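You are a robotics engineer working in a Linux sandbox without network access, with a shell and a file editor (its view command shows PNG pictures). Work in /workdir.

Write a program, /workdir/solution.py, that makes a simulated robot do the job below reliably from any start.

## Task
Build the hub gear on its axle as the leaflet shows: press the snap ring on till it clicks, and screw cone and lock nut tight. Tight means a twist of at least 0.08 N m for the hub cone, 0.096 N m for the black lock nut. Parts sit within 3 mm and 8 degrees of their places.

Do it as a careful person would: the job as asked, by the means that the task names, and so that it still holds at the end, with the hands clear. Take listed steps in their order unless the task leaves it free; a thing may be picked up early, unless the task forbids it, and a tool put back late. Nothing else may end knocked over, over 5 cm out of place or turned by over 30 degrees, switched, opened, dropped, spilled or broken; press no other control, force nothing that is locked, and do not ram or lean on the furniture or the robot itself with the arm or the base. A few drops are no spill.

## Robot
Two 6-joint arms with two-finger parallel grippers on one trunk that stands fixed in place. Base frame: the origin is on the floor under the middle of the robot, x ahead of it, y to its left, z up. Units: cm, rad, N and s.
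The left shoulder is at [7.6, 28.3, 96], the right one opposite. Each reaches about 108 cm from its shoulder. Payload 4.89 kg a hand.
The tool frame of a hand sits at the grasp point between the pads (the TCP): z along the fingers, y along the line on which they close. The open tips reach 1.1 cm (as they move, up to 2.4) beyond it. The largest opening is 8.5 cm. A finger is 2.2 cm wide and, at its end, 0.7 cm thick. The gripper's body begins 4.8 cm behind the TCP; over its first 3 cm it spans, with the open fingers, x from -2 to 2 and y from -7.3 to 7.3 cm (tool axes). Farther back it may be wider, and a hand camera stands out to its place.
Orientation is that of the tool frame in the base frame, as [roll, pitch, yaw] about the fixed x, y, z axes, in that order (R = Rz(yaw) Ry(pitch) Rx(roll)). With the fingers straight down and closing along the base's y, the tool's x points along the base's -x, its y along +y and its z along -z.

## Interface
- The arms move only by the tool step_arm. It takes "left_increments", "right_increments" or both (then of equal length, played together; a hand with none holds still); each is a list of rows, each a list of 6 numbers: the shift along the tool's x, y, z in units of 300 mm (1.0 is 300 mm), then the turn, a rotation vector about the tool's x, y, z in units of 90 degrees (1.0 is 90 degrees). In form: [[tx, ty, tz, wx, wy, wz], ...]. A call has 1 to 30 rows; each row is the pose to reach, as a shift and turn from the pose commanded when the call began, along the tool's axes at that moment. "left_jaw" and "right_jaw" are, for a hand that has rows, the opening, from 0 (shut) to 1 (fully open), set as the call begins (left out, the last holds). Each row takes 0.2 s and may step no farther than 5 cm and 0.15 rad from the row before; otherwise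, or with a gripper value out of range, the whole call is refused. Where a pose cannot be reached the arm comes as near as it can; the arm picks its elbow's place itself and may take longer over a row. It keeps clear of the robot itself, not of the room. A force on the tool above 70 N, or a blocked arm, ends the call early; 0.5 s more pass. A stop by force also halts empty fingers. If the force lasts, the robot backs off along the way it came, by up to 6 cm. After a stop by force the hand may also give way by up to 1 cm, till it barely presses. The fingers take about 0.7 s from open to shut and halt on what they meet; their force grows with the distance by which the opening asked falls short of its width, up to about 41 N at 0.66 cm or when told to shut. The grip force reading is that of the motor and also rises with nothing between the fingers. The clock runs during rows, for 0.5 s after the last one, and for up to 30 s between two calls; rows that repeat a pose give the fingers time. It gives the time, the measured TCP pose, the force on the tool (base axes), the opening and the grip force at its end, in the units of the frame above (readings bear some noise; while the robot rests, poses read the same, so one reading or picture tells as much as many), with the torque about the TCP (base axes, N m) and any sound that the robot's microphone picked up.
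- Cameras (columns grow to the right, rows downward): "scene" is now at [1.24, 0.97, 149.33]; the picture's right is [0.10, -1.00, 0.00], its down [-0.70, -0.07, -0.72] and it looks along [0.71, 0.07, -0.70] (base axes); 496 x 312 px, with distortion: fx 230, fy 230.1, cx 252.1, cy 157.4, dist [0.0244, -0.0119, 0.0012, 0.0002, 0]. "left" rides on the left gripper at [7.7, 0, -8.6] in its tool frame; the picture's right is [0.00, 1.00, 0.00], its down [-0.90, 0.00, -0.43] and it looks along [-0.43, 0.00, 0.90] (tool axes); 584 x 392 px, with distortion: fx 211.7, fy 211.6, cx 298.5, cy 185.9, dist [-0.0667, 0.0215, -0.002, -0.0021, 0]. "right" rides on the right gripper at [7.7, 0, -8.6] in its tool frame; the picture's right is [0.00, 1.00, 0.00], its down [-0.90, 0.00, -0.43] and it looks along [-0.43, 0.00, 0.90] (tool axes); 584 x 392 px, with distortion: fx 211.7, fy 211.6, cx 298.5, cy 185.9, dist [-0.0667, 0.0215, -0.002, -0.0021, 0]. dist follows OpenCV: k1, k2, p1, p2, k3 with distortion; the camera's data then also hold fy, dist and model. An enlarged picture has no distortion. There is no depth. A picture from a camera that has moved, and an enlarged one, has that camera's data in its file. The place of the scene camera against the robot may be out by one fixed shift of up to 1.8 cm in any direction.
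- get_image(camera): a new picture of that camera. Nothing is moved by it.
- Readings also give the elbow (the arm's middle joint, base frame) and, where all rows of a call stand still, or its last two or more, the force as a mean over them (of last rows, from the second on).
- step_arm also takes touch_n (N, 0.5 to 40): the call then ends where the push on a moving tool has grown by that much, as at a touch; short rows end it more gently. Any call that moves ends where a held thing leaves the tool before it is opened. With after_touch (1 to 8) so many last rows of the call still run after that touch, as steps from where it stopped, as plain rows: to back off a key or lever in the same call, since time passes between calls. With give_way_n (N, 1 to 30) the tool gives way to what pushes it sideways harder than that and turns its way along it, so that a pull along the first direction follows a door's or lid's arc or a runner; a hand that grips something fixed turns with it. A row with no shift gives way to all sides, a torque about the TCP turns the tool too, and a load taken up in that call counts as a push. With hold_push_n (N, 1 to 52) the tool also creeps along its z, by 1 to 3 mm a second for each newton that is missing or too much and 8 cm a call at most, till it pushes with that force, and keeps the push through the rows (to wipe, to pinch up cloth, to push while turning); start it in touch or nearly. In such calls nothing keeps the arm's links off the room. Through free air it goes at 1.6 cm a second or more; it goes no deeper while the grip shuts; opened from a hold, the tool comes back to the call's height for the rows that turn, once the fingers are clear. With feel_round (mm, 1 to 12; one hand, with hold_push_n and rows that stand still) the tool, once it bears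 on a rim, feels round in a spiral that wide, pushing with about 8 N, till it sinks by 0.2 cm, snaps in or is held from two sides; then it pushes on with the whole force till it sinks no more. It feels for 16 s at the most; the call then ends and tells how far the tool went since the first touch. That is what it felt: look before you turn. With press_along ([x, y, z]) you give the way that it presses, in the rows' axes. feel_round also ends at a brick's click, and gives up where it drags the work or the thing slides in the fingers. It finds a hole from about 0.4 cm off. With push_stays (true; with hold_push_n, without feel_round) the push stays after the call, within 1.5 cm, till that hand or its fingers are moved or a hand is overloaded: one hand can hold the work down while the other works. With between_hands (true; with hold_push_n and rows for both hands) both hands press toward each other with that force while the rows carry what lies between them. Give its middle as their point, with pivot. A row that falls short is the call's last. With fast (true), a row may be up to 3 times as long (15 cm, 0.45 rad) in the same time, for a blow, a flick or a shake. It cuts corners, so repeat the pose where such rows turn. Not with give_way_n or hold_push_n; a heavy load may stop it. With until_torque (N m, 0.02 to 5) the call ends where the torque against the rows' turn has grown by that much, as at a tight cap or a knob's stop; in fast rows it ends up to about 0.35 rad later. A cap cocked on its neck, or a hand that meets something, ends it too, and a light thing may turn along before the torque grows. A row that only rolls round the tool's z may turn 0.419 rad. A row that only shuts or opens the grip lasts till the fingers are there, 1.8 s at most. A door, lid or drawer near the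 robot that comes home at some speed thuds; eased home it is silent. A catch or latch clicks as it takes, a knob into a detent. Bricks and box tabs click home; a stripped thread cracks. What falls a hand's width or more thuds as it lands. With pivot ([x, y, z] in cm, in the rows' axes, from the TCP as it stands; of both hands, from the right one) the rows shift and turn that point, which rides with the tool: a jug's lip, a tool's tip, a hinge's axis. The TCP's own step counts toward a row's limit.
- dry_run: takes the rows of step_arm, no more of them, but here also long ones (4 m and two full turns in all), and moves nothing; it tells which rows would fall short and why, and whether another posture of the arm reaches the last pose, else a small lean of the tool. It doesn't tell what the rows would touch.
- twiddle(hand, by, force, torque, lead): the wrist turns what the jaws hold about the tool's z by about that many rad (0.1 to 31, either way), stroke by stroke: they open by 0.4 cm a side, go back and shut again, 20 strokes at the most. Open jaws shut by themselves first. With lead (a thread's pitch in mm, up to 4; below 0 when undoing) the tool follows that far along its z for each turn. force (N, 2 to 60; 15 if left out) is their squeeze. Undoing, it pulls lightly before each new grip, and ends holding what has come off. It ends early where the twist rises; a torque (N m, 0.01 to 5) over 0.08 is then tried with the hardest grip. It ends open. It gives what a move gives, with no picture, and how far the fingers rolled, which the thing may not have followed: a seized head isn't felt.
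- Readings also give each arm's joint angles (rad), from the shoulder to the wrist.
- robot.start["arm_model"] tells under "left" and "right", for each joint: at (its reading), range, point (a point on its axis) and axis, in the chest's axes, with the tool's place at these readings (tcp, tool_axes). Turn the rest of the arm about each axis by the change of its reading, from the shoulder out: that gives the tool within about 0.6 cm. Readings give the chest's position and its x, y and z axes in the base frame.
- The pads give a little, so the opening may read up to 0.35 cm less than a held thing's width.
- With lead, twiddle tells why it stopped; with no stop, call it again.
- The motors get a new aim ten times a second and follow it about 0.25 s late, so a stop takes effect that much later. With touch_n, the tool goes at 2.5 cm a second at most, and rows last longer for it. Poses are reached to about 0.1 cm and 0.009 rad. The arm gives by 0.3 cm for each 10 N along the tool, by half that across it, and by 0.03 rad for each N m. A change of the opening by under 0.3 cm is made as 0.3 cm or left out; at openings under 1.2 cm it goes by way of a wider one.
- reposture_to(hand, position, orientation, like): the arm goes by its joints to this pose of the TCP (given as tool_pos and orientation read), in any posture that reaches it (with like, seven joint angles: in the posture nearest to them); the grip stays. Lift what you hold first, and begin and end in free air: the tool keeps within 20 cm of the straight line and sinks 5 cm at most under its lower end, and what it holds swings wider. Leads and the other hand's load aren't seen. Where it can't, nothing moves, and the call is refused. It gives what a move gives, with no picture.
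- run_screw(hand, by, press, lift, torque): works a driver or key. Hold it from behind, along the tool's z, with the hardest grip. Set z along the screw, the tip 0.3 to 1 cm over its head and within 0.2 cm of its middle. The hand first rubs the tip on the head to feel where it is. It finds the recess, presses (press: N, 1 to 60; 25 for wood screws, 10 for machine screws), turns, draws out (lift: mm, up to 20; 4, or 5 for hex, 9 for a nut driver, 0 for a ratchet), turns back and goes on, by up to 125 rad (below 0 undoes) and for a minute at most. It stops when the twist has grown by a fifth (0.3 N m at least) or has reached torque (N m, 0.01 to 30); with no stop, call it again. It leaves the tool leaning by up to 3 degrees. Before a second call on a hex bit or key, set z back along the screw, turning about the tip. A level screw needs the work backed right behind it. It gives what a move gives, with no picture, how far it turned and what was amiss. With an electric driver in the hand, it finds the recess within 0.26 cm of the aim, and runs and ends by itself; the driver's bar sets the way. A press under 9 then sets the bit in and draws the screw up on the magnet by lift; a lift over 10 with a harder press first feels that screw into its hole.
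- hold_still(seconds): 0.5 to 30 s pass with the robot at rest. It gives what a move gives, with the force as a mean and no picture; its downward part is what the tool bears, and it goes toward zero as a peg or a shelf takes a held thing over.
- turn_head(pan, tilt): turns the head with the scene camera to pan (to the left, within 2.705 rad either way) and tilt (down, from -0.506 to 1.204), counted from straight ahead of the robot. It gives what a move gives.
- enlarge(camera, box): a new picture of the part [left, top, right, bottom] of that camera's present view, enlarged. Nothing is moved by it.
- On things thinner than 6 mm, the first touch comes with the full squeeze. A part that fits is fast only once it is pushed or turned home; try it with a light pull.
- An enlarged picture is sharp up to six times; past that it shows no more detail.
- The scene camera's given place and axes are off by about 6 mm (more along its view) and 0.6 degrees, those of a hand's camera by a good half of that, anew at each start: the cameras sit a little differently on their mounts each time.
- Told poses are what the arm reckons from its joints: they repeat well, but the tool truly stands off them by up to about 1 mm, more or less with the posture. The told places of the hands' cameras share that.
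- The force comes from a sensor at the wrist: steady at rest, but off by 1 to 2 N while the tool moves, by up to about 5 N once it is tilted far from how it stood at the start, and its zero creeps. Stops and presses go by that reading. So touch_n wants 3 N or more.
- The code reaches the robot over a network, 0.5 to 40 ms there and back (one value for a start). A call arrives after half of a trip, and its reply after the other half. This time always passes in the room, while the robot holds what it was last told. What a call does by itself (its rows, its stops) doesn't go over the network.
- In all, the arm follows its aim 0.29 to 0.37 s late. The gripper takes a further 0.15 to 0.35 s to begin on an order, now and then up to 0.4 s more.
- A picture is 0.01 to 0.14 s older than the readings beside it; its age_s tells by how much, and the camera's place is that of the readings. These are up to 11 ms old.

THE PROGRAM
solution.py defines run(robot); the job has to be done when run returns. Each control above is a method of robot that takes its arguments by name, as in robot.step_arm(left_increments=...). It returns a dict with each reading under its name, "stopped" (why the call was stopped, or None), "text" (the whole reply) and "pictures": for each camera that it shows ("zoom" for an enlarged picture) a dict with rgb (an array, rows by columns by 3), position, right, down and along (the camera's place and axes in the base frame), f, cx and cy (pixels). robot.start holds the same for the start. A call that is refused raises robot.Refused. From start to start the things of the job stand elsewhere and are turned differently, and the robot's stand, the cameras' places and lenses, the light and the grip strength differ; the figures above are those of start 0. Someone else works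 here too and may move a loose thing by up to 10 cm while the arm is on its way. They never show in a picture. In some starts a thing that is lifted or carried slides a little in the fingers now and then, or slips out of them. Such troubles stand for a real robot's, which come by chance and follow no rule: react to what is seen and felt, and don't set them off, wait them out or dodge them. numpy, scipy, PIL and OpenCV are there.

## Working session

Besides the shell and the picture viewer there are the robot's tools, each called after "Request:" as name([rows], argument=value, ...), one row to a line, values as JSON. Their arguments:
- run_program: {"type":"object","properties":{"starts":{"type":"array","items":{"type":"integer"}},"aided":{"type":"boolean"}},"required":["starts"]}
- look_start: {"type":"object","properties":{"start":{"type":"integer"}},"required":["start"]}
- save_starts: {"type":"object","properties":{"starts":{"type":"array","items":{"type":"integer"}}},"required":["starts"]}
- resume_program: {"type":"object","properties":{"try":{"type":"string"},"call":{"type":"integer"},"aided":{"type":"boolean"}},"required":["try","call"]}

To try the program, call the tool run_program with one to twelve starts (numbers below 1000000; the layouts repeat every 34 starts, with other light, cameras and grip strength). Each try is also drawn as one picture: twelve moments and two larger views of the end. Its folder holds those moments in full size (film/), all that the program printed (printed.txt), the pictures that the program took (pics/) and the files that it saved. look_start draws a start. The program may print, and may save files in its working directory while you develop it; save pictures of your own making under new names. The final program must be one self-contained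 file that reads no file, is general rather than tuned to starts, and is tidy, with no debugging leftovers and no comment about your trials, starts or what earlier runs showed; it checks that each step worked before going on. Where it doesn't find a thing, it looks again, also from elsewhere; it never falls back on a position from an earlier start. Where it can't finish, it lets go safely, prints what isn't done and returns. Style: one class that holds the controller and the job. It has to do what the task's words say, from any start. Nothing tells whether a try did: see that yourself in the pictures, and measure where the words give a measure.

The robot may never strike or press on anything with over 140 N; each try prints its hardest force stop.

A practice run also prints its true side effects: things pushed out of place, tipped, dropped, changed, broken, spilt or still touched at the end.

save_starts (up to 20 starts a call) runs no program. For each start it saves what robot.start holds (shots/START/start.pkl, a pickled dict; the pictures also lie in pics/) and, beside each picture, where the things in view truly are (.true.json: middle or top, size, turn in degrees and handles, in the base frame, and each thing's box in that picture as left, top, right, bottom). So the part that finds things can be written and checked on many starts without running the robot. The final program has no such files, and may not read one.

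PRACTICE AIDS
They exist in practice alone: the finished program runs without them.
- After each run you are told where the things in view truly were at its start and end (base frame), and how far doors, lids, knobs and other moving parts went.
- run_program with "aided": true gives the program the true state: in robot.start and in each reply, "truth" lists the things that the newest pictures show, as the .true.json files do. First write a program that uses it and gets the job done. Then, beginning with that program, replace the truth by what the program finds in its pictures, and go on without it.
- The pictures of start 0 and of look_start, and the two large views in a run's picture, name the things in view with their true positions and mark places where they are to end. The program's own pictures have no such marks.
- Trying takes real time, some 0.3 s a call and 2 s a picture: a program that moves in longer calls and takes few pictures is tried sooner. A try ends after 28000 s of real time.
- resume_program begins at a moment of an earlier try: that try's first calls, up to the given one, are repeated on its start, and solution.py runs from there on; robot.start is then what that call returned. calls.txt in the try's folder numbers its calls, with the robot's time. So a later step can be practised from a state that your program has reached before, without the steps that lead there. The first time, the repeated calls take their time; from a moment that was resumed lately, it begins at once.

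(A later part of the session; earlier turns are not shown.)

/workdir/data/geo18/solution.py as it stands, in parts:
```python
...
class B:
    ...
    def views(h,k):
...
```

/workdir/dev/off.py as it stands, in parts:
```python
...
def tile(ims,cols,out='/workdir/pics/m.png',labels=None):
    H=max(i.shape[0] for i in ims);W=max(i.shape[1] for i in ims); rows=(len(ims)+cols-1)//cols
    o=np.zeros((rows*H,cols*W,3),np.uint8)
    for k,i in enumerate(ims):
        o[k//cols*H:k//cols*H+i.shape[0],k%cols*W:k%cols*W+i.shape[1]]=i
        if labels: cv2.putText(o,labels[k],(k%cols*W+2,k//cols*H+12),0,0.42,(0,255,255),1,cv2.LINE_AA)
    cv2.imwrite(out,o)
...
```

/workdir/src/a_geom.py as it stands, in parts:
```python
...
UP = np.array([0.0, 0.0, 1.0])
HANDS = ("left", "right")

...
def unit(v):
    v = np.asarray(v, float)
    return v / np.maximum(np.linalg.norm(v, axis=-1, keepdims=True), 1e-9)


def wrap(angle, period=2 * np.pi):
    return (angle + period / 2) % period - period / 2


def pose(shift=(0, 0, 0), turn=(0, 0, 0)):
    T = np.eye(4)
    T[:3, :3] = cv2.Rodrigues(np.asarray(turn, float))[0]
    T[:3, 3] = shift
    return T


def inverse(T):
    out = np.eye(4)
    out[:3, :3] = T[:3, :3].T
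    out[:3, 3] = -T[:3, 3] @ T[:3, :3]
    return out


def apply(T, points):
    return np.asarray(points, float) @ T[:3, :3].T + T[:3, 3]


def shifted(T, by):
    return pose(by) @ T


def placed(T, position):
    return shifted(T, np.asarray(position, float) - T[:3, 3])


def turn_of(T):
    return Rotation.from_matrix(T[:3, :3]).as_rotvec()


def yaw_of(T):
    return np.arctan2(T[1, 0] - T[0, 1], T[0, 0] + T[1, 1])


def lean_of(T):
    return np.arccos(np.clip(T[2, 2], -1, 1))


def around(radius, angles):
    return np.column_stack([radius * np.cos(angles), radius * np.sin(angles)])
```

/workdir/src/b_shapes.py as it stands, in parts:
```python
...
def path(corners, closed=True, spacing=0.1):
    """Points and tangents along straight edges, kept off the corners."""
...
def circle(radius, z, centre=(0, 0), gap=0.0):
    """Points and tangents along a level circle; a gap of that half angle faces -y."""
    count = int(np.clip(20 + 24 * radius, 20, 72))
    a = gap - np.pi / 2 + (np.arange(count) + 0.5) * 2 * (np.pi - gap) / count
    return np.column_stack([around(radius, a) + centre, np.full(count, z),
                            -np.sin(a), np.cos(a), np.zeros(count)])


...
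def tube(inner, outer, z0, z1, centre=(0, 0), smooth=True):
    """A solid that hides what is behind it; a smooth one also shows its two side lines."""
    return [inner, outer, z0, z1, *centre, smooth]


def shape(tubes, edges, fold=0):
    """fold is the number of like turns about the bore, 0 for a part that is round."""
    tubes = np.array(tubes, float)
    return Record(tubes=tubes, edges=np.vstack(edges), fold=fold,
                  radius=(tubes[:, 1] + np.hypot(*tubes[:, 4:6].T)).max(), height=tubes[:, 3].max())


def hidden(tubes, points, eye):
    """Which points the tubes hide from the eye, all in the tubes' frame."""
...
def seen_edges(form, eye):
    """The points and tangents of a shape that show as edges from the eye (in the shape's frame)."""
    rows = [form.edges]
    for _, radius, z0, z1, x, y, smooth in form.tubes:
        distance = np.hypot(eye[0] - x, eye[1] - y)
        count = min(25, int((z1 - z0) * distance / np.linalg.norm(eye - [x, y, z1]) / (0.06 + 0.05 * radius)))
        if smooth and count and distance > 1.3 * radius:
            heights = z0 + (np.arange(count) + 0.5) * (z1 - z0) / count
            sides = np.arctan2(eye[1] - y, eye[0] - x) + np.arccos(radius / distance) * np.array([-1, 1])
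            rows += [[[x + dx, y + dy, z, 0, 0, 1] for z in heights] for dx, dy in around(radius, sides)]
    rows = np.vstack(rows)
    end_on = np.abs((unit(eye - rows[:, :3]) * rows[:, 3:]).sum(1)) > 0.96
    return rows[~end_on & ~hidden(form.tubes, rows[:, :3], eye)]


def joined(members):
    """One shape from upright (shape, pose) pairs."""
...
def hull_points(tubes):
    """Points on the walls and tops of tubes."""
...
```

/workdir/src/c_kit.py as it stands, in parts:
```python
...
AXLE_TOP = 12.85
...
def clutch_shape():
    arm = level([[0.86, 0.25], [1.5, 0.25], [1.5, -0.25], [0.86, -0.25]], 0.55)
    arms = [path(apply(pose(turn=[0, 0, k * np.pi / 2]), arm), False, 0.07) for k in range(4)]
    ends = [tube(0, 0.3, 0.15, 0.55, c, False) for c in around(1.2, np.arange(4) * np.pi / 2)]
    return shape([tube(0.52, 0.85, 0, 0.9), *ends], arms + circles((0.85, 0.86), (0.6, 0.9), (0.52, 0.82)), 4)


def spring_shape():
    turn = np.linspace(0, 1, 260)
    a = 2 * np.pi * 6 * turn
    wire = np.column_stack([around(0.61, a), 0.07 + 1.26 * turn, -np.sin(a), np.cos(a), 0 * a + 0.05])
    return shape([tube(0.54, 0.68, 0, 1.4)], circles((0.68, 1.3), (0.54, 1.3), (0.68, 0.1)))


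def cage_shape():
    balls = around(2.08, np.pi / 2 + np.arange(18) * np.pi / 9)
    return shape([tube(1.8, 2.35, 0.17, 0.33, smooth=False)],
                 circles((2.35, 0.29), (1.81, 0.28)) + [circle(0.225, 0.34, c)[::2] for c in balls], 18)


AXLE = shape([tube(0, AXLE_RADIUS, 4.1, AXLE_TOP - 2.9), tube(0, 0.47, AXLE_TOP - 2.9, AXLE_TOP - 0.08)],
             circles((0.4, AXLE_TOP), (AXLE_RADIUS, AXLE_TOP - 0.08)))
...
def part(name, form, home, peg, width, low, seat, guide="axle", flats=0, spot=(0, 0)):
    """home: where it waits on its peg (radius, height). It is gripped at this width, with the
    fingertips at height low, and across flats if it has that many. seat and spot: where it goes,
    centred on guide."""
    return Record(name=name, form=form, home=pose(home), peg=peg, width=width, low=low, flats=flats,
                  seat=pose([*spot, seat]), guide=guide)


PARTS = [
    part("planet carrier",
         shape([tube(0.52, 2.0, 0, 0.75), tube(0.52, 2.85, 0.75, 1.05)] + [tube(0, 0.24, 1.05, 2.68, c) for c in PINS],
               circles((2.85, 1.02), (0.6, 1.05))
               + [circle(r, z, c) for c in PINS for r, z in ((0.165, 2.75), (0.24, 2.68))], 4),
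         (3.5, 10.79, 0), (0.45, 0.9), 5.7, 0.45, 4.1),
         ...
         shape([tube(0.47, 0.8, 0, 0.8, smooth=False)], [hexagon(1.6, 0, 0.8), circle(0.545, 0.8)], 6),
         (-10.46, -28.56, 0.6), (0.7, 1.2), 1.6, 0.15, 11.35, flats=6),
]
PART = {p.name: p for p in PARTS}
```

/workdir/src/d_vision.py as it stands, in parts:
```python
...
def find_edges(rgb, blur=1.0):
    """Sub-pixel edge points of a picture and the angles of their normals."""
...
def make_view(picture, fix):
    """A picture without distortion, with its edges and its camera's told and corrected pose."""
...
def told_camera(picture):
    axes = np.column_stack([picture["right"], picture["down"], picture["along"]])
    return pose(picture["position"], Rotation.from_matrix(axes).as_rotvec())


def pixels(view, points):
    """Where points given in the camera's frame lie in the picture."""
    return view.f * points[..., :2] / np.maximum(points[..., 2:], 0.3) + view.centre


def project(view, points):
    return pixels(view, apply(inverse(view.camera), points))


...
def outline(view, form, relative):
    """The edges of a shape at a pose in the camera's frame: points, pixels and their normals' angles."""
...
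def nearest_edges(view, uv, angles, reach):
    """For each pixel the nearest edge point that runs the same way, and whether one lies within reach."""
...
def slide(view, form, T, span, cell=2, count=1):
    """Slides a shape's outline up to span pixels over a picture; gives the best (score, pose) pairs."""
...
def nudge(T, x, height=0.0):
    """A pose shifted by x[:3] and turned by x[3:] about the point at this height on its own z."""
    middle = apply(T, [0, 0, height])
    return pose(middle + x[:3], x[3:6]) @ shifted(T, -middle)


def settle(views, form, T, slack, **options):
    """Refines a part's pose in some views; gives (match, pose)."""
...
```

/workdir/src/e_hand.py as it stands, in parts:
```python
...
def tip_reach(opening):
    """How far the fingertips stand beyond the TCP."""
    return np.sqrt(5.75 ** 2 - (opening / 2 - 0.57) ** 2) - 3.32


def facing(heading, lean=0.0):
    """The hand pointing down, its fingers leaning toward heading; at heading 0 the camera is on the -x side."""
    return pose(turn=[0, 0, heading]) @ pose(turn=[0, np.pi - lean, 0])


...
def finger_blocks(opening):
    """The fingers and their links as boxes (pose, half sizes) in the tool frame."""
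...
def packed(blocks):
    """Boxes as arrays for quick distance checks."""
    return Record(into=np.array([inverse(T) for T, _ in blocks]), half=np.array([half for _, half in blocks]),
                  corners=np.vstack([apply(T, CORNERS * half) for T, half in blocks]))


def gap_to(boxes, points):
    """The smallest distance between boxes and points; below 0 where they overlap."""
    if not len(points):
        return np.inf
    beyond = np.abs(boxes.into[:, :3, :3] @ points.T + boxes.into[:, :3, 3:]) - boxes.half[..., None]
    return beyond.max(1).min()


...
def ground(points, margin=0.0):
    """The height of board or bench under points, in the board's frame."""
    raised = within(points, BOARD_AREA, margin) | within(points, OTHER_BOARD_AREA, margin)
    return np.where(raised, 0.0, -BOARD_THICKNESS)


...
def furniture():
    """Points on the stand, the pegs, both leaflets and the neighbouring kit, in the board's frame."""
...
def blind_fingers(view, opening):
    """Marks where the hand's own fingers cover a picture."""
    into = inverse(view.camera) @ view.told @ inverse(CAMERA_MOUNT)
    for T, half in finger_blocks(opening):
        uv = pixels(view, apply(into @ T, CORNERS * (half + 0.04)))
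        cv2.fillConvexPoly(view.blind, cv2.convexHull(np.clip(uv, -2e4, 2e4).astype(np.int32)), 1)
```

View /workdir/pics/m.png

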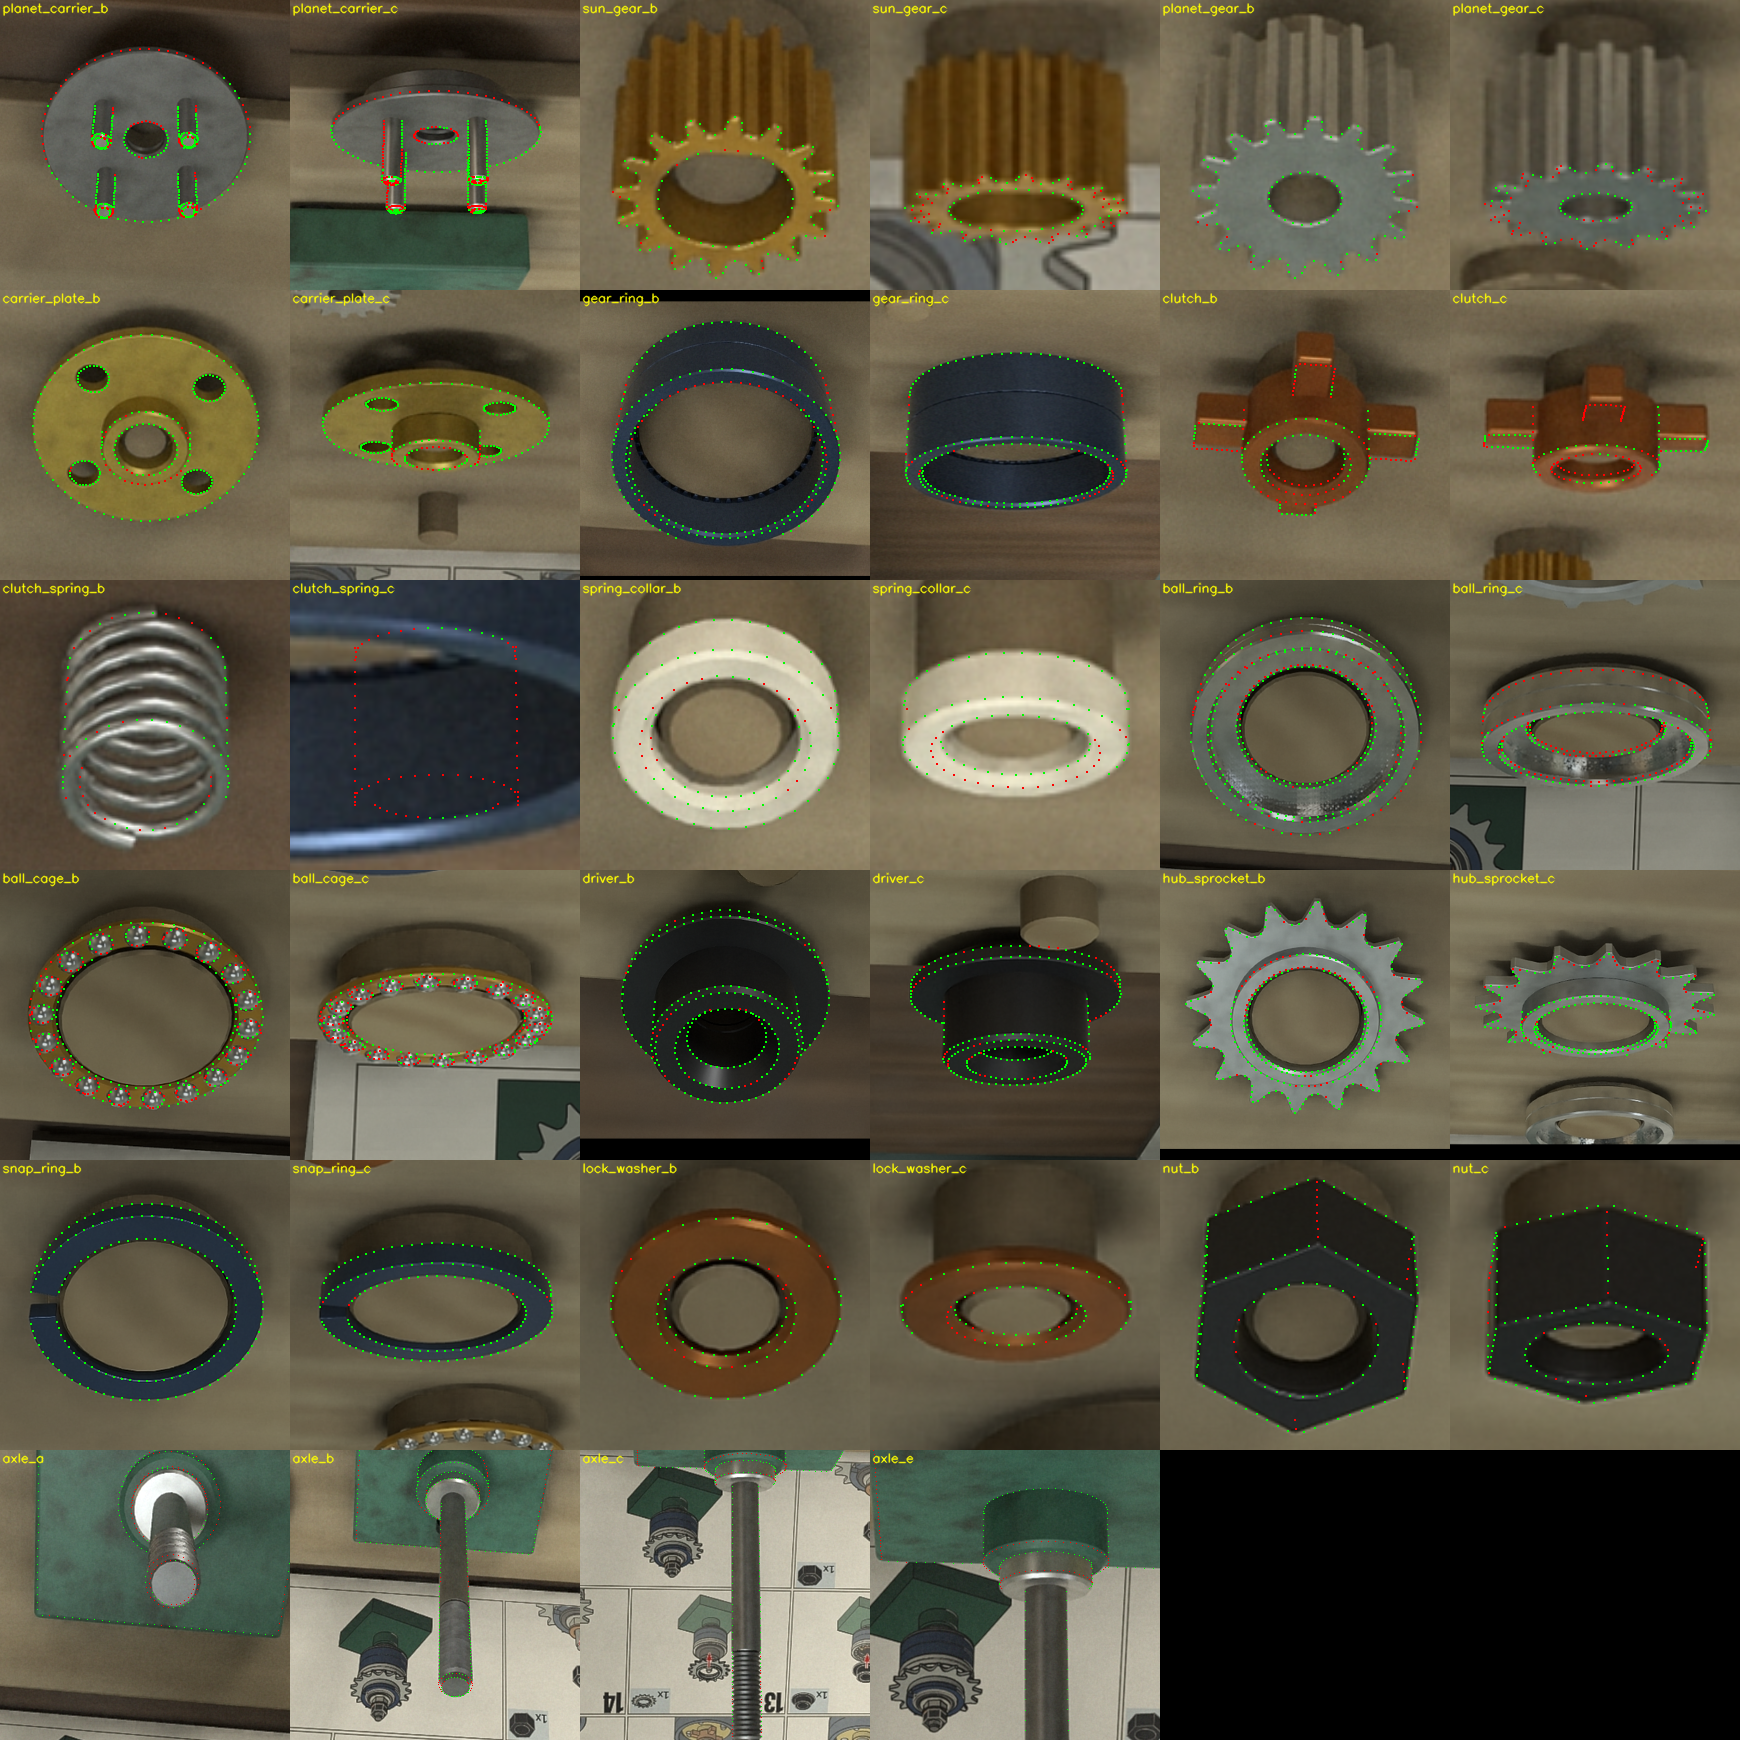

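```bash
cd /workdir; python3 - <<'E'
s=open('src/b_shapes.py').read()
s=s.replace('''def shape(tubes, edges, fold=0):
    """fold is the number of like turns about the bore, 0 for a part that is round."""''','''def shape(tubes, edges, fold=0, wire=0.0):
    """fold is the number of like turns about the bore, 0 for a part that is round.
    With wire, the edges are the middle line of a wire of that radius."""''').replace("fold=fold,\n","fold=fold, wire=wire,\n")
s=s.replace('''    rows = [form.edges]
''','''    if form.wire:
        rows = form.edges[~hidden(form.tubes * [1.12, 0.88, 1, 0.82, 1, 1, 1], form.edges[:, :3], eye)]
        across = np.pad(form.wire * unit(np.cross(eye - rows[:, :3], rows[:, 3:])), ((0, 0), (0, 3)))
        return np.vstack([rows + across, rows - across])
    rows = [form.edges]
''')
s=s.replace('''        rows = form.edges[~hidden(form.tubes * [1.12, 0.88, 1, 0.82, 1, 1, 1], form.edges[:, :3], eye)]
''','''        points, ray = form.edges[:, :3], eye - form.edges[:, :3]
        chord = -2 * (points * ray)[:, :2].sum(1) / (ray[:, :2] ** 2).sum(1)
        leaves_at = points[:, 2] + chord * ray[:, 2]
        rows = form.edges[(chord < 0) | (leaves_at > form.height) | (leaves_at < 0)]
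''')
open('src/b_shapes.py','w').write(s)
s=open('src/c_kit.py').read()
a=s.index('def spring_shape');b=s.index('def cage_shape')
s=s[:a]+'''def spring_shape():
    a = np.linspace(0, 10 * np.pi, 120)
    coil = np.column_stack([around(0.62, a), 0.07 + 1.26 * a / a[-1]])
    return shape([tube(0.54, 0.7, 0, 1.4)], [np.hstack([coil, unit(np.gradient(coil, axis=0))])], 1, wire=0.07)


'''+s[b:]
s=s.replace("[0.86, -0.25]], 0.55)","[0.86, -0.25]], 0.45)").replace("0.3, 0.15, 0.55, c","0.3, 0.05, 0.45, c").replace("(-10.46, -28.56, 0.6)","(-10.46, -28.56, 0.5)")
open('src/c_kit.py','w').write(s)
E
cat > src/f_motion.py <<'E'

# ---------------------------------------------------------------- the robot and the job

class HubBuilder:
    """Controls both arms and builds the hub. A step that did not work raises RuntimeError."""

    def __init__(self, robot):
        self.robot = robot
        self.reading = dict(robot.start)
        self.arm = {hand: self.arm_sizes(robot.start["arm_model"][hand]) for hand in HANDS}
        self.fix = {camera: np.eye(4) for camera in (*HANDS, "scene")}
        self.board = None
        self.fixed_points = furniture()
        self.where = {}
        self.built = []
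        self.held = dict.fromkeys(HANDS)
        self.parked = set()

    # ------------------------------------------------------------ arms

    def arm_sizes(self, model):
        points, axis = np.array(model["point"]), np.array(model["axis"][1])
        upper, lower, wrist = (np.linalg.norm(np.cross(points[b] - points[a], axis))
                               for a, b in ((1, 3), (3, 4), (4, 6)))
        tool_z = np.array(model["tool_axes"])[2]
        length = (np.array(model["tcp"]) - points[5]) @ tool_z
        return Record(base=points[0] + self.reading["chest position"], span=upper + lower, wrist=wrist,
                      side=(points[5] - points[0]) @ axis, tool=length, roll=model["range"][6][1])

    def posture(self, hand, T):
        """The reach that an arm has to spare at a pose, the roll of its last joint and its two wrist points."""
        arm, z = self.arm[hand], T[:3, 2]
        outer = T[:3, 3] - arm.tool * z - arm.base
        heading = np.arctan2(outer[1], outer[0]) - np.arcsin(arm.side / max(np.hypot(*outer[:2]), 20))
        s, c = np.sin(heading), np.cos(heading)
        link = unit([-z[2] * c, -z[2] * s, z[0] * c + z[1] * s])
        inner = outer - arm.wrist * link
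        return Record(spare=arm.span - np.hypot(inner[0] * c + inner[1] * s, inner[2]),
                      roll=np.arctan2(link @ T[:3, 1], -link @ T[:3, 0]), outward=np.array([c, s, 0]),
                      wrists=arm.base + np.array([outer, inner]))

    def spare(self, hand, *poses):
        """The least reach to spare at these poses; below 0 if one cannot be taken."""
        postures = [self.posture(hand, T) for T in poses]
        return min(p.spare if abs(p.roll) < self.arm[hand].roll - 0.12 else -1.0 for p in postures)

    def tool(self, hand):
        return pose(self.reading[f"{hand}_tool_pos"],
                    Rotation.from_euler("xyz", self.reading[f"{hand}_orientation"]).as_rotvec())

    def opening(self, hand):
        return float(np.clip(self.reading[f"{hand}_gripper_width"], 0, OPEN))

    def force(self, hand):
        return np.array(self.reading[f"{hand}_contact_force"], float)

    def order(self, control, **arguments):
        reply = getattr(self.robot, control)(**arguments)
        self.reading.update(reply)
        return reply

    def follow(self, hand, poses, jaw=None, **options):
        """Leads a hand through poses, one a row; gives the last reply."""
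        self.parked.discard(hand)
        if jaw is not None:
            options[f"{hand}_jaw"] = float(np.clip(jaw / OPEN, 0, 1))
        for first in range(0, len(poses), 30):
            back = inverse(self.tool(hand) if first == 0 else poses[first - 1])
            steps = [back @ T for T in poses[first:first + 30]]
            options[f"{hand}_increments"] = [np.r_[T[:3, 3] / 30, turn_of(T) / (np.pi / 2)].tolist() for T in steps]
            reply = self.order("step_arm", **options)
            if reply["stopped"]:
                break
        return reply

    def line(self, hand, start, goal, step=3.0):
        """Poses from start to goal that end gently, keep within reach and roll the way the last joint can."""
        rolls = [self.posture(hand, T).roll for T in (start, goal)]
        swing = np.cross(start[:3, 2], goal[:3, 2])
        swing = unit(swing) * np.arctan2(np.linalg.norm(swing), start[:3, 2] @ goal[:3, 2])
        shift = goal[:3, 3] - start[:3, 3]
        turning = np.linalg.norm(swing) + abs(rolls[1] - rolls[0]) + np.linalg.norm(shift[:2]) / 60
        count = int(1.25 * max(np.linalg.norm(shift) / step, turning / 0.13)) + 2
        speeds = np.minimum(1, np.minimum(np.arange(1, count + 1) / 2, np.arange(count, 0, -1) / 3))
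        poses = []
        for share in np.cumsum(speeds)[:-1] / speeds.sum():
            T = placed(pose(turn=swing * share) @ start, start[:3, 3] + shift * share)
            here = self.posture(hand, T)
            T = shifted(T, here.outward * min(here.spare - 0.3, 0))
            poses.append(T @ pose(turn=[0, 0, rolls[0] + (rolls[1] - rolls[0]) * share - here.roll]))
        return poses + [goal]

    def move(self, hand, goal, step=3.0, **options):
        return self.follow(hand, self.line(hand, self.tool(hand), goal, step), **options)

    def move_exactly(self, hand, goal, **options):
        for _ in range(4):
            if self.move(hand, goal, **options)["stopped"]:
                raise RuntimeError("the hand met something on its way")
            miss = inverse(self.tool(hand)) @ goal
            if np.linalg.norm(miss[:3, 3]) < 0.02 and np.linalg.norm(turn_of(miss)) < 0.004:
                return

    def set_jaw(self, hand, opening):
        self.follow(hand, [self.tool(hand)] * 2, jaw=opening)

    def obstacles(self, without=None):
        """Points on all that the hand must keep clear of."""
        return np.vstack([apply(self.board, self.fixed_points)]
                         + [apply(T, hull_points(PART[name].form.tubes))
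                            for name, T in self.where.items() if name != without])

    def hand_boxes(self, opening, load=None):
        blocks = finger_blocks(opening) + HAND_BLOCKS
        if load:
            radius, height = load.part.form.radius, load.part.form.height
            blocks.append((load.pose @ pose([0, 0, height / 2]), np.array([radius, radius, height / 2])))
        return packed(blocks)

    def clearance(self, T, boxes, points):
        """How far the hand at a pose is from the points and from board and bench."""
        near = apply(inverse(T), points)
        near = near[((near > boxes.corners.min(0) - 3) & (near < boxes.corners.max(0) + 3)).all(1)]
        corners = apply(inverse(self.board) @ T, boxes.corners)
        return min(gap_to(boxes, near), (corners[:, 2] - ground(corners, 0.1)).min())

    def is_free(self, hand, poses, boxes, points, margin):
        for T in poses:
            wrists = self.posture(hand, T).wrists
            if (self.clearance(T, boxes, points) < margin
                    or np.linalg.norm(points[:, None] - wrists, axis=2).min() < 7.0):
                return False
        return True

    def travel(self, hand, goal, jaw=None):
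        """Brings a hand to a pose through free air, by the lowest way that is clear."""
        self.park(HANDS[1 - HANDS.index(hand)])
        start, points = self.tool(hand), self.obstacles()
        boxes = self.hand_boxes(max(self.opening(hand), jaw or 0), self.held[hand])
        margin = min(1.5, 0.8 * min(self.clearance(T, boxes, points) for T in (start, goal)))
        routes = [[]]
        for height, line in ((0, None), (9, None), (9, -3), (13, -3), (18, None), (19, -3), (22, -8)):
            a, b = (self.drawn_back(hand, T, max(height + self.board[2, 3], start[2, 3], goal[2, 3]), line)
                    for T in (start, goal))
            routes += [[b], [a], [a, b]]
        for route in routes:
            stops = [start, *route, goal]
            poses = [T for a, b in zip(stops, stops[1:]) if not np.allclose(a, b) for T in self.line(hand, a, b)]
            if self.is_free(hand, poses, boxes, points, margin):
                break
        reply = self.follow(hand, poses + [goal], jaw=jaw)
        if reply["stopped"] or np.linalg.norm(self.tool(hand)[:3, 3] - goal[:3, 3]) > 1.0:
            raise RuntimeError(f"the {hand} hand did not get where it was sent")

    def drawn_back(self, hand, T, height, line=None):
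        """A pose raised to a height, brought before a line on the board and into the arm's reach."""
        T = shifted(T, UP * (height - T[2, 3]))
        if line is not None:
            T = shifted(T, self.board[:3, 0] * min(line - apply(inverse(self.board), T[:3, 3])[0], 0))
        here = self.posture(hand, T)
        return shifted(T, here.outward * min(here.spare - 1.0, 0))

    def park(self, hand):
        """Takes a hand up and out to its own side."""
        if hand in self.parked:
            return
        start, side = self.tool(hand), np.sign(self.arm[hand].base[1])
        goal = placed(facing(0), self.arm[hand].base + [46, 6 * side, 10])
        stops = [start, self.drawn_back(hand, start, max(start[2, 3], goal[2, 3] - 9)), goal]
        self.follow(hand, [T for a, b in zip(stops, stops[1:]) for T in self.line(hand, a, b, 4.0)])
        self.parked.add(hand)

E
cat > src/g_sight.py <<'E'
    # ------------------------------------------------------------ looking

    def camera_pose(self, hand, T):
        return T @ CAMERA_MOUNT @ self.fix[hand]

    def look(self, hand, point, radius):
        """An enlarged picture of what lies within radius of a point."""
        lens = self.robot.start["pictures"][hand]
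        size = np.array(lens["rgb"].shape[1::-1], float)
        x, y, depth = apply(inverse(self.camera_pose(hand, self.tool(hand))), point)
        flat = np.array([x, y]) / depth
        half = size / 2 * np.clip(2 * lens["f"] * radius * (1 + 0.6 * flat @ flat) / depth / size[1], 1 / 6, 1)
        middle = lens["f"] * flat * (1 + lens["dist"][0] * min(flat @ flat, 1)) + [lens["cx"], lens["cy"]]
        middle = np.clip(middle, half, size - half)
        box = np.rint([*(middle - half), *(middle + half)]).astype(int).tolist()
        view = make_view(self.order("enlarge", camera=hand, box=box)["pictures"]["zoom"], self.fix[hand])
        blind_fingers(view, self.opening(hand))
        return view

    def view_from(self, hand, point, toward, distance, heading=None, lean=None):
        """Moves an empty hand so that its camera sees a point from about that direction and distance."""
        points, boxes, now = self.obstacles(), self.hand_boxes(OPEN), self.tool(hand)
        roll = self.posture(hand, now).roll
        inward = unit((self.arm[hand].base - point) * [1, 1, 0])
        choices = []
        for turn in np.radians(np.arange(-180, 180, 20)):
            for tilt in (-0.4, -0.2, 0, 0.2, 0.4, 0.6):
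                T = facing(turn, -tilt)
                camera = self.camera_pose(hand, T)
                for farther, aslant in ((0, 0), (4, 0), (0, 0.25), (9, 0), (4, 0.25), (4, 0.5), (9, 0.5), (14, 0.3)):
                    direction = unit(unit(toward) + aslant * inward)
                    x, y, depth = -direction @ camera[:3, :3]
                    if abs(x) > 0.5 * depth or not -0.6 * depth < y < (0.3 * depth - 0.8 * abs(x)):
                        continue
                    goal = shifted(T, point + direction * (distance + farther) - camera[:3, 3])
                    wish = (abs(self.posture(hand, goal).roll - roll) if heading is None
                            else 6 * abs(wrap(turn - heading)))
                    wish += abs(tilt) if lean is None else 8 * abs(tilt + lean)
                    choices.append((wish + 0.3 * farther + 8 * aslant + abs(x), len(choices), goal))
        for _, _, goal in sorted(choices):
            if (self.spare(hand, goal) > 0.8 and goal[2, 3] > self.board[2, 3] + 6
                    and self.is_free(hand, [goal], boxes, points, 2.5)):
                return self.travel(hand, goal, jaw=OPEN)
        raise RuntimeError(f"the {hand} camera cannot get a view")

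    def calibrate(self, hand):
        """Finds how a hand's camera sits on its mount, from several views of the parts on their pegs."""
        side = np.sign(self.arm[hand].base[1])
        marks = [p for p in PARTS if p.name in LANDMARKS and p.home[1, 3] * side > 0]
        middle = np.mean([p.home[:3, 3] for p in marks], axis=0) * [1, 1, 0]
        target = joined([(p.form, shifted(p.home, -middle)) for p in marks])
        probes = np.array([p.home[:3, 3] - middle + UP * p.form.height for p in marks])
        seen = []
        for heading, lean in ((0, 0.2), (0, -0.2), (-1.2, 0), (1.2, 0), (2.4, 0), (2.6, -0.6)):
            T = self.board @ pose(middle)
            wanted = self.camera_pose(hand, facing(heading * side, lean))
            try:
                self.view_from(hand, T[:3, 3], 0.15 * wanted[:3, 1] - wanted[:3, 2], 17, heading * side, lean)
            except RuntimeError:
                continue
            view = self.look(hand, T[:3, 3], 9.5)
            _, T = slide(view, target, T, 45, cell=3)[0]
            score, T = settle([view], target, T, [1, 1, 1, 0.02, 0.02, 0.03], reaches=WIDE)
            self.note("cal", view, target, T, score)
            if score > 0.3:
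                seen.append((view, project(view, apply(T, probes))))
        if len(seen) < 4:
            raise RuntimeError(f"the {hand} camera does not show the parts on their pegs")

        def misses(x):
            board = nudge(self.board, [*x[6:9], 0, 0, x[9]])
            rows = [pixels(view, apply(inverse(view.told @ pose(x[:3], x[3:6])) @ board, probes + middle)) - uv
                    for view, uv in seen]
            return np.r_[np.ravel(rows), x[:3] / 0.6, x[3:6] / 0.008]

        result = least_squares(misses, np.zeros(10), loss="soft_l1")
        x = result.x
        self.log("calibrated", hand, x, len(seen), result.fun[:-6].std())
        self.fix[hand] = pose(x[:3], x[3:6])
        self.board = nudge(self.board, [*x[6:9], 0, 0, x[9]])

    def locate(self, views, form, guess, slack, span=0.4):
        """Finds a shape near a guessed pose; gives (match, pose)."""
        view = views[0]
        depth = apply(inverse(view.camera), guess[:3, 3])[2]
        starts = [guess] + [T for _, T in slide(view, form, guess, span * view.f / depth, count=2)]
        return max((settle(views, form, T, slack) for T in starts), key=lambda found: found[0])

E
cat >> src/c_kit.py <<'E'
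LANDMARKS = {"sun gear", "carrier plate", "clutch", "ball cage", "hub sprocket", "snap ring", "lock washer",
             *(f"planet gear {k + 1}" for k in range(4))}

E
sed -i 's/^HANDS = ("left", "right")/HANDS = ("left", "right")\nWIDE = (8, 8, 8, 5, 5, 3, 3, 2, 2, 1.5, 1.5)/' src/a_geom.py
cat > src/h_job.py <<'E'
    # ------------------------------------------------------------ planning a grip

    def grips(self, part):
        """Ways to hold a part: (cost, pose of the tool in the part's frame)."""
        count = part.flats or 24
        tip, ways = tip_reach(part.width), []
        for degrees in (0, 5, -5, 10, -10, 16, -16, -23, -30, -37, -45, -55, 23, 30, 37, 45):
            lean = np.radians(degrees)
            corner = np.sign(lean) * PAD
            usual = corner * min(abs(lean) / 0.7, 0.7)
            for extra, offset in ((0, usual), (0.3, usual - 0.35), (0.5, usual + 0.35), (3, -0.3 * corner)):
                if abs(offset) > 0.85:
                    continue
                cost = extra + 3 * abs(lean) + 12 * max(lean - 0.15, 0)
                for k in range(count):
                    G = pose([0, 0, part.low]) @ facing(2 * np.pi * k / count, lean) @ pose([-offset, 0, -tip])
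                    ways.append((cost, G))
        return sorted(ways, key=lambda way: way[0])

    def seat_poses(self, part):
        """The poses in which a part may end."""
        base = self.board
        if part.guide == "planet carrier" or part.name == "clutch":
            carrier = self.where["planet carrier"]
            base = pose([*carrier[:2, 3], self.board[2, 3]], UP * yaw_of(carrier))
        count = part.form.fold if part.form.fold > 1 or part.name == "snap ring" else 16
        return [base @ part.seat @ pose(turn=UP * 2 * np.pi * k / count) for k in range(count)]

    def over_axle(self, part, seat, gap):
        """The pose of a part above its seat with its underside that far over the axle's end."""
        return shifted(seat, UP * (self.board[2, 3] + AXLE_TOP + gap - seat[2, 3]))

    def let_go_height(self, tool_at_seat, boxes, points):
        """How far above its seat a part must be let go for the hand to stay clear."""
        points = points[np.hypot(*(points - self.board[:3, 3])[:, :2].T) < 32]
        lowest = None
        for rise in (9, 7, 5.5, 4.5, 3.5, 3, 2.5, 2.1, 1.8, 1.5, 1.3, 1.1, 0.9, 0.7, 0.55, 0.4, 0.3, 0.2, 0.1, 0):
            if self.clearance(shifted(tool_at_seat, UP * rise), boxes, points) < 0.07:
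                break
            lowest = rise
        return lowest

    def plan(self, part, T):
        """The best hand, grip and seat for a part that lies at T, or None."""
        points = self.obstacles(without=part.name)
        wide, narrow = self.hand_boxes(part.width + 1.0), self.hand_boxes(part.width + 0.4)
        best = None
        for cost, G in self.grips(part):
            if best and cost >= best.cost:
                break
            take = T @ G
            for hand in HANDS:
                spare = self.spare(hand, take, shifted(take, UP * 3.5))
                own = cost + 0.15 * abs(self.posture(hand, take).roll) + 0.3 * (hand in self.parked)
                if spare < 0.5 or (best and own >= best.cost):
                    continue
                if not self.is_free(hand, [shifted(take, UP * h) for h in (0, 1.2, 3.5)], wide, points, 0.08):
                    break
                for seat in self.seat_poses(part):
                    put = seat @ G
                    least = min(spare, self.spare(hand, put, self.over_axle(part, seat, 1.6) @ G))
                    total = own + 0.15 * abs(self.posture(hand, put).roll) + 0.6 * max(2.5 - least, 0)
                    if least < 0.5 or (best and total >= best.cost):
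                        continue
                    drop = self.let_go_height(put, narrow, points)
                    if drop is not None and drop < 2.6 and not (best and total + 0.5 * drop >= best.cost):
                        best = Record(cost=total + 0.5 * drop, hand=hand, grip=G, seat=seat, drop=drop, spare=least)
        return best

    # ------------------------------------------------------------ taking and fitting a part

    def take(self, part, plan):
        hand, T = plan.hand, self.where[part.name]
        self.travel(hand, shifted(T @ plan.grip, UP * 3.5), jaw=min(part.width + 2.5, OPEN))
        view = self.look(hand, apply(T, UP * part.form.height / 2), part.form.radius + 0.6)
        score, T2 = self.locate([view], part.form, T, [0.3, 0.3, 0, 0, 0, 0.05 * bool(part.form.fold)])
        self.note("pre " + part.name, view, part.form, T2, score, (inverse(T) @ T2)[:3, 3])
        T = T2
        take = T @ plan.grip
        self.move(hand, shifted(take, UP * (part.form.height - part.low + 0.5)), jaw=part.width + 1.0)
        reply = self.move(hand, take, touch_n=6)
        self.log("down", reply["stopped"], (inverse(take) @ self.tool(hand))[:3, 3], self.force(hand))
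        self.set_jaw(hand, 0)
        self.log("grip", self.opening(hand), self.reading[f"{hand}_grip_force"], (inverse(take) @ self.tool(hand))[:3, 3], self.force(hand))
        self.held[hand] = Record(part=part, pose=inverse(self.tool(hand)) @ T)
        del self.where[part.name]
        self.move(hand, shifted(self.tool(hand), UP * 3.5), step=0.8)
        self.see_held(hand)

    def see_held(self, hand):
        load = self.held[hand]
        form, tool = load.part.form, self.tool(hand)
        guess = tool @ load.pose
        view = self.look(hand, apply(guess, UP * form.height / 2), form.radius + 0.5)
        score, T = self.locate([view], form, guess, [0.3, 0.3, 0, 0.03, 0.03, 0.1 * bool(form.fold)])
        self.note("held " + load.part.name, view, form, T, score, (inverse(guess) @ T)[:3, 3], np.degrees(turn_of(inverse(guess) @ T)), self.truth(load.part))
        load.pose = inverse(tool) @ T

    def see_guide(self, hand, part, seat):
        """Looks at what a held part is to go onto; gives the seat, corrected."""
        load = self.held[hand]
        above = self.over_axle(part, seat, 1.6) @ inverse(load.pose)
        form, T = (AXLE, self.board) if part.guide == "axle" else (PART[part.guide].form, self.where[part.guide])
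        others = [(PART[name].form, self.where[name]) for name in self.built if name != part.guide]
        others += [(AXLE, self.board)] * (part.guide != "axle")
        middle = apply(T, UP * (form.height - 1.0))
        points, boxes = self.obstacles(), self.hand_boxes(self.opening(hand), load)
        choices = []
        for distance in (0, 1.5, 3, 4.5, 6):
            for offset in around(distance, np.arange(12 if distance else 1) * np.pi / 6):
                goal = shifted(above, [*offset, 0])
                if self.spare(hand, goal) < 0.4 or not self.is_free(hand, [goal], boxes, points, 0.5):
                    continue
                camera = self.camera_pose(hand, goal)
                trial = Record(f=100.0, centre=np.array([130.0, 85.0]), size=np.array([260, 170]), camera=camera,
                               told=goal @ CAMERA_MOUNT, blind=np.zeros((170, 260), np.uint8),
                               screens=[(part.form, goal @ load.pose)])
                blind_fingers(trial, self.opening(hand))
                relative = inverse(camera) @ T
                share = len(outline(trial, form, relative)[0]) / len(seen_edges(form, inverse(relative)[:3, 3]))
                slant = np.arccos(unit(camera[:3, 3] - middle)[2])
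                choices.append((4 * (1 - share) + abs(slant - 0.25) + 0.03 * distance, len(choices), goal))
        self.travel(hand, min(choices)[2])
        self.see_held(hand)
        view = self.look(hand, middle, max(form.radius + 0.6, 1.8))
        view.screens = others + [(part.form, self.tool(hand) @ load.pose)]
        score, found = self.locate([view], form, T, [0.3, 0.3, 0, 0, 0, 0.1 * bool(form.fold)], 0.3)
        self.note("guide " + part.guide, view, form, found, score, (inverse(T) @ found)[:3, 3], np.degrees(turn_of(inverse(T) @ found)))
        if part.guide == "planet carrier":
            return found @ inverse(T) @ seat
        return placed(seat, [*found[:2, 3], seat[2, 3]])

    def lower(self, part, plan):
        hand = plan.hand
        seat = self.see_guide(hand, part, plan.seat)
        hold = inverse(self.held[hand].pose)
        self.move(hand, self.over_axle(part, seat, 1.0) @ hold)
        drop = self.let_go_height(seat @ hold, self.hand_boxes(part.width + 0.4), self.obstacles())
        stages = [self.over_axle(part, seat, 0.15), self.over_axle(part, seat, -0.6), shifted(seat, UP * 2.0), shifted(seat, UP * (drop + 0.05))]
        self.move_exactly(hand, stages[0] @ hold)
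        self.log("aligned", (inverse(stages[0] @ hold) @ self.tool(hand))[:3, 3], self.force(hand), "drop", drop)
        if part.flats == 6:
            return seat
        for stage in stages[1:]:
            reply = self.move(hand, stage @ hold, step=0.3 if stage is not stages[2] else 0.5, touch_n=4)
            self.log("  stage", reply["stopped"], self.tool(hand)[:3, 3] - (stage @ hold)[:3, 3], self.force(hand), self.truth(part))
            if reply["stopped"]:
                self.note("stuck", self.look(hand, stage[:3, 3], 3), part.form, self.tool(hand) @ self.held[hand].pose, 0)
                break
        return seat

    def release(self, part, hand, seat):
        self.set_jaw(hand, part.width + 0.4)
        self.log("released", self.opening(hand), self.force(hand), self.reading.get("sound"))
        self.held[hand] = None
        tool = self.tool(hand)
        self.move(hand, shifted(tool, UP * (self.board[2, 3] + AXLE_TOP + 4.0 - tool[2, 3])), step=1.5)
        self.where[part.name] = seat
        self.built.append(part.name)

E
cat > dev/hooks.py <<'E'

import pickle, time, traceback, json
np.set_printoptions(suppress=True, linewidth=200, precision=3)
class Dev(HubBuilder):
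    n = 0
    def __init__(self, robot):
        self.lf = open('log.txt', 'w'); self.cf = open('replies.txt', 'w'); self.calls = 0; self.t0 = time.time(); self.true = {}
        super().__init__(robot)
    def log(self, *a):
        print('[%d %.0fs %.0fr]' % (self.calls, self.reading['clock'], time.time() - self.t0), *[round(float(x), 3) if isinstance(x, (float, np.floating)) else x for x in a], file=self.lf, flush=True)
    def order(self, control, **a):
        r = super().order(control, **a); self.calls += 1
        print('##', self.calls, control, {k: (v if 'incr' not in k else (len(v), np.round(v[-1], 4).tolist())) for k, v in a.items()}, '\n' + r['text'], file=self.cf, flush=True)
        odd = [l for l in r['text'].split('\n') if not l.startswith(('clock', 'left_', 'right_', 'chest', 'head', 'left joints', 'right joints')) and 'times; it has' not in l]
        if odd: self.log('   >>', control, odd)
        return r
    def note(self, name, view, form, T, score, *more):
        self.n += 1; fn = '%03d_%s' % (self.n, name.replace(' ', '_'))
        self.log(fn, score, *more)
        ok, png = cv2.imencode('.png', view.rgb)
        pickle.dump(dict(png=png, f=view.f, centre=view.centre, told=view.told, camera=view.camera, blind=cv2.imencode('.png', view.blind)[1], screens=[(vars(f), t) for f, t in view.screens], form=vars(form) if form else None, T=T, board=self.board, score=score, truth=self.reading.get('truth'), reading={k: v for k, v in self.reading.items() if k.startswith(('left_', 'right_'))}), open(fn + '.pkl', 'wb'))
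    def true_pose(self, part):
        c = [t for t in self.reading.get('truth', []) if part.name.startswith(t['name']) and (t['name'] == 'planet gear' or t['name'] == part.name)]
        if not c: return None
        return c[min(int(part.name[-1]) - 1, len(c) - 1)] if part.name[-1].isdigit() else c[0]
    def truth(self, part):
        t = self.true_pose(part)
        if t is None: return ''
        return 'TRUE %s z %s yaw %.0f tilt %s' % (apply(inverse(self.board), t['centre'])[:2].round(2), np.round(np.array(t['foot_top_z']) - 75.2, 1), wrap(t['yaw'] + 90 - np.degrees(yaw_of(self.board)), 360), t['tilt'])
    def snapshot(self, tag):
        self.log('STATE', tag)
        d = dict(fix={k: v.tolist() for k, v in self.fix.items()}, board=self.board.tolist(), where={k: v.tolist() for k, v in self.where.items()}, built=self.built, parked=list(self.parked), calls=self.calls,
                 held={h: l and (l.part.name, l.pose.tolist()) for h, l in self.held.items()})
        open('state_%d.txt' % self.calls, 'w').write(repr(d))
    def restore(self, d):
        self.fix = {k: np.array(v) for k, v in d['fix'].items()}; self.board = np.array(d['board']); self.where = {k: np.array(v) for k, v in d['where'].items()}
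        self.built = d['built']; self.parked = set(d['parked']); self.calls = d['calls']
        self.held = {h: l and Record(part=PART[l[0]], pose=np.array(l[1])) for h, l in d['held'].items()}
E
cat > dev/exp1.py <<'E'

def run(robot):
    s = Dev(robot)
    s.log(s.arm)
    A = np.array([p.home[:2, 3] for p in PARTS if p.name in LANDMARKS and s.true_pose(p)]); Q = np.array([s.true_pose(p)['centre'][:2] for p in PARTS if p.name in LANDMARKS and s.true_pose(p)])
    a = A - A.mean(0); b = Q - Q.mean(0); th = np.arctan2((a[:, 0] * b[:, 1] - a[:, 1] * b[:, 0]).sum(), (a * b).sum())
    s.board = pose([*Q.mean(0), 75.2], UP * th) @ pose([*-A.mean(0), 0])
    try:
        for h in HANDS[::-1]: s.calibrate(h)
        for p in PARTS:
            t = s.true_pose(p)
            s.where[p.name] = s.board @ p.home if p.name in LANDMARKS or not t else pose([*t['centre'][:2], t['foot_top_z'][0]], UP * np.radians(t['yaw'] + 90))
        for p in PARTS[:16]:
            s.snapshot(p.name)
            plan = s.plan(p, s.where[p.name]); s.log('PLAN', p.name, plan.hand, plan.cost, 'lean', 180 - np.degrees(lean_of(plan.grip)), 'drop', plan.drop, 'spare', plan.spare)
            s.take(p, plan)
            seat = s.lower(p, plan)
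            s.snapshot('before release')
            s.release(p, plan.hand, seat)
            s.set_jaw(plan.hand, OPEN)
            v = s.look(plan.hand, seat[:3, 3], 3.5); v.screens = [(AXLE, s.board)]
            m, T = s.locate([v], p.form, seat, [.3, .3, .3, .03, .03, .1 * bool(p.form.fold)])
            s.note('after ' + p.name, v, p.form, T, m, (inverse(seat) @ T)[:3, 3], np.degrees(turn_of(inverse(seat) @ T)), s.truth(p))
        s.snapshot('end')
    except Exception:
        s.log(traceback.format_exc())
E
cat > dev/build.sh <<'E'
#!/bin/bash
# build.sh main.py [statefile]
cd /workdir
cat src/[a-y]_*.py dev/hooks.py > solution.py
if [ -n "$2" ]; then echo "STATE = $(cat $2)" >> solution.py; else echo "STATE = None" >> solution.py; fi
cat $1 >> solution.py
python3 -m py_compile solution.py
E
chmod +x dev/build.sh; dev/build.sh dev/exp1.py
cat >> dev/off.py <<'E'
import pickle
def loadp(f):
    d=pickle.load(open(f,'rb')); rgb=cv2.imdecode(d['png'],1); pts,an=find_edges(rgb)
    v=Record(rgb=rgb,f=d['f'],centre=d['centre'],size=np.array(rgb.shape[1::-1]),told=d['told'],camera=d['camera'],points=pts,angles=an,blind=cv2.imdecode(d['blind'],0),screens=[(Record(**a),t) for a,t in d['screens']],trees={},maps={},name=os.path.basename(f)[:-4],meta=d)
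    return v,(Record(**d['form']) if d['form'] else None),d['T']
E
cat > dev/show.py <<'E'
exec(open('/workdir/dev/off.py').read())
# show.py cols scale files
ims=[];lab=[];k=float(sys.argv[2])
for f in sys.argv[3:]:
    v,form,T=loadp(f); im=cv2.resize(np.ascontiguousarray(v.rgb[:,:,::-1]),None,fx=k,fy=k,interpolation=cv2.INTER_AREA if k<1 else cv2.INTER_CUBIC)
    cs,_=cv2.findContours(cv2.resize(v.blind,None,fx=k,fy=k),cv2.RETR_LIST,cv2.CHAIN_APPROX_SIMPLE); cv2.drawContours(im,cs,-1,(255,128,0),1)
    if form is not None and T is not None:
        _,uv,an=outline(v,form,inverse(v.camera)@T); _,ok=nearest_edges(v,uv,an,1.5)
        for p,o in zip(uv,ok): cv2.circle(im,tuple(np.rint((p+.5)*k-.5).astype(int)),0 if k<1.3 else 1,(0,255,0) if o else (0,0,255),-1)
    ims.append(im); lab.append(v.name+' %.2f'%v.meta['score'])
tile(ims,int(sys.argv[1]),labels=lab)
E
python3 - <<'E'
import pickle,numpy as np
exec(open('/workdir/dev/off.py').read())
for s in (0,1,5,9):
  d=pickle.load(open(f'/workdir/shots/{s}/start.pkl','rb'))
  for h in HANDS:
    T=pose(d[h+'_tool_pos'],Rotation.from_euler('xyz',d[h+'_orientation']).as_rotvec()); M=inverse(T@CAMERA_MOUNT)@told_camera(d['pictures'][h]); print(s,h,M[:3,3],turn_of(M)*1000,d['pictures'][h]['f'])
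E
```

```text
0 left [ 0.149  0.004 -0.009] [-0.819  0.388 -0.181] 211.7
0 right [ 0.123  0.022 -0.   ] [ 0.208 -0.348 -1.855] 211.7
1 left [ 0.138 -0.027 -0.013] [-1.623 -0.587  0.774] 211.7
1 right [0.114 0.005 0.007] [-0.2   -1.302  0.297] 211.7
5 left [ 0.163 -0.01  -0.033] [ 0.196 -0.845 -2.179] 211.7
5 right [ 0.09  -0.327 -0.012] [-0.953  0.872 -1.629] 211.7
9 left [ 0.15  -0.032 -0.048] [ 0.165 -0.171  0.793] 211.7
9 right [ 0.083  0.018 -0.014] [0.299 0.651 1.112] 211.7
```

```bash
cd /workdir; python3 - <<'E'
exec(open('/workdir/dev/off.py').read())
acc={'left':[],'right':[]}
for f in glob.glob('data/geo18/*.json')+glob.glob('runs/003_start0/[bl][0-9z]*.json'):
    d=json.load(open(f)); t=d['tool']
    for h in HANDS:
        T=pose(t[h+'_tool_pos'],Rotation.from_euler('xyz',t[h+'_orientation']).as_rotvec()); M=inverse(T@CAMERA_MOUNT)@told_camera(d)
        if np.linalg.norm(M[:3,3])<1: acc[h].append([*M[:3,3],*turn_of(M)*1000,'geo' in f])
for h in HANDS: a=np.array(acc[h]); print(h,a.mean(0),a.std(0)); print(a[-6:])
E
```

```text
left [ 0.138 -0.015 -0.034 -1.12   0.186 -0.121  0.807] [0.015 0.016 0.025 1.143 0.686 0.726 0.395]
[[ 0.153  0.002 -0.06   0.559 -0.177 -1.136  0.   ]
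 [ 0.137 -0.002 -0.043  0.482  0.335 -0.643  0.   ]
 [ 0.143 -0.007 -0.056  0.114 -0.157 -1.559  0.   ]
 [ 0.147 -0.005 -0.033  0.579  0.385 -0.593  0.   ]
 [ 0.143 -0.007 -0.056 -0.072 -0.157 -1.609  0.   ]
 [ 0.147 -0.013 -0.04   0.736  0.382 -0.688  0.   ]]
right [ 0.103  0.007  0.001 -1.821  0.548  0.133  0.931] [0.016 0.017 0.027 0.756 0.618 0.72  0.253]
[[ 0.131 -0.013 -0.01  -1.897 -0.028  1.033  1.   ]
 [ 0.089 -0.013  0.005 -2.921  0.455  1.664  1.   ]
 [ 0.106  0.018  0.009 -1.358  0.564  0.253  1.   ]
 [ 0.109 -0.    -0.006 -1.815 -0.121 -0.256  1.   ]
 [ 0.099 -0.003  0.045 -0.718 -0.878 -1.578  0.   ]
 [ 0.089 -0.005  0.096 -0.499 -0.928 -1.578  0.   ]]
```

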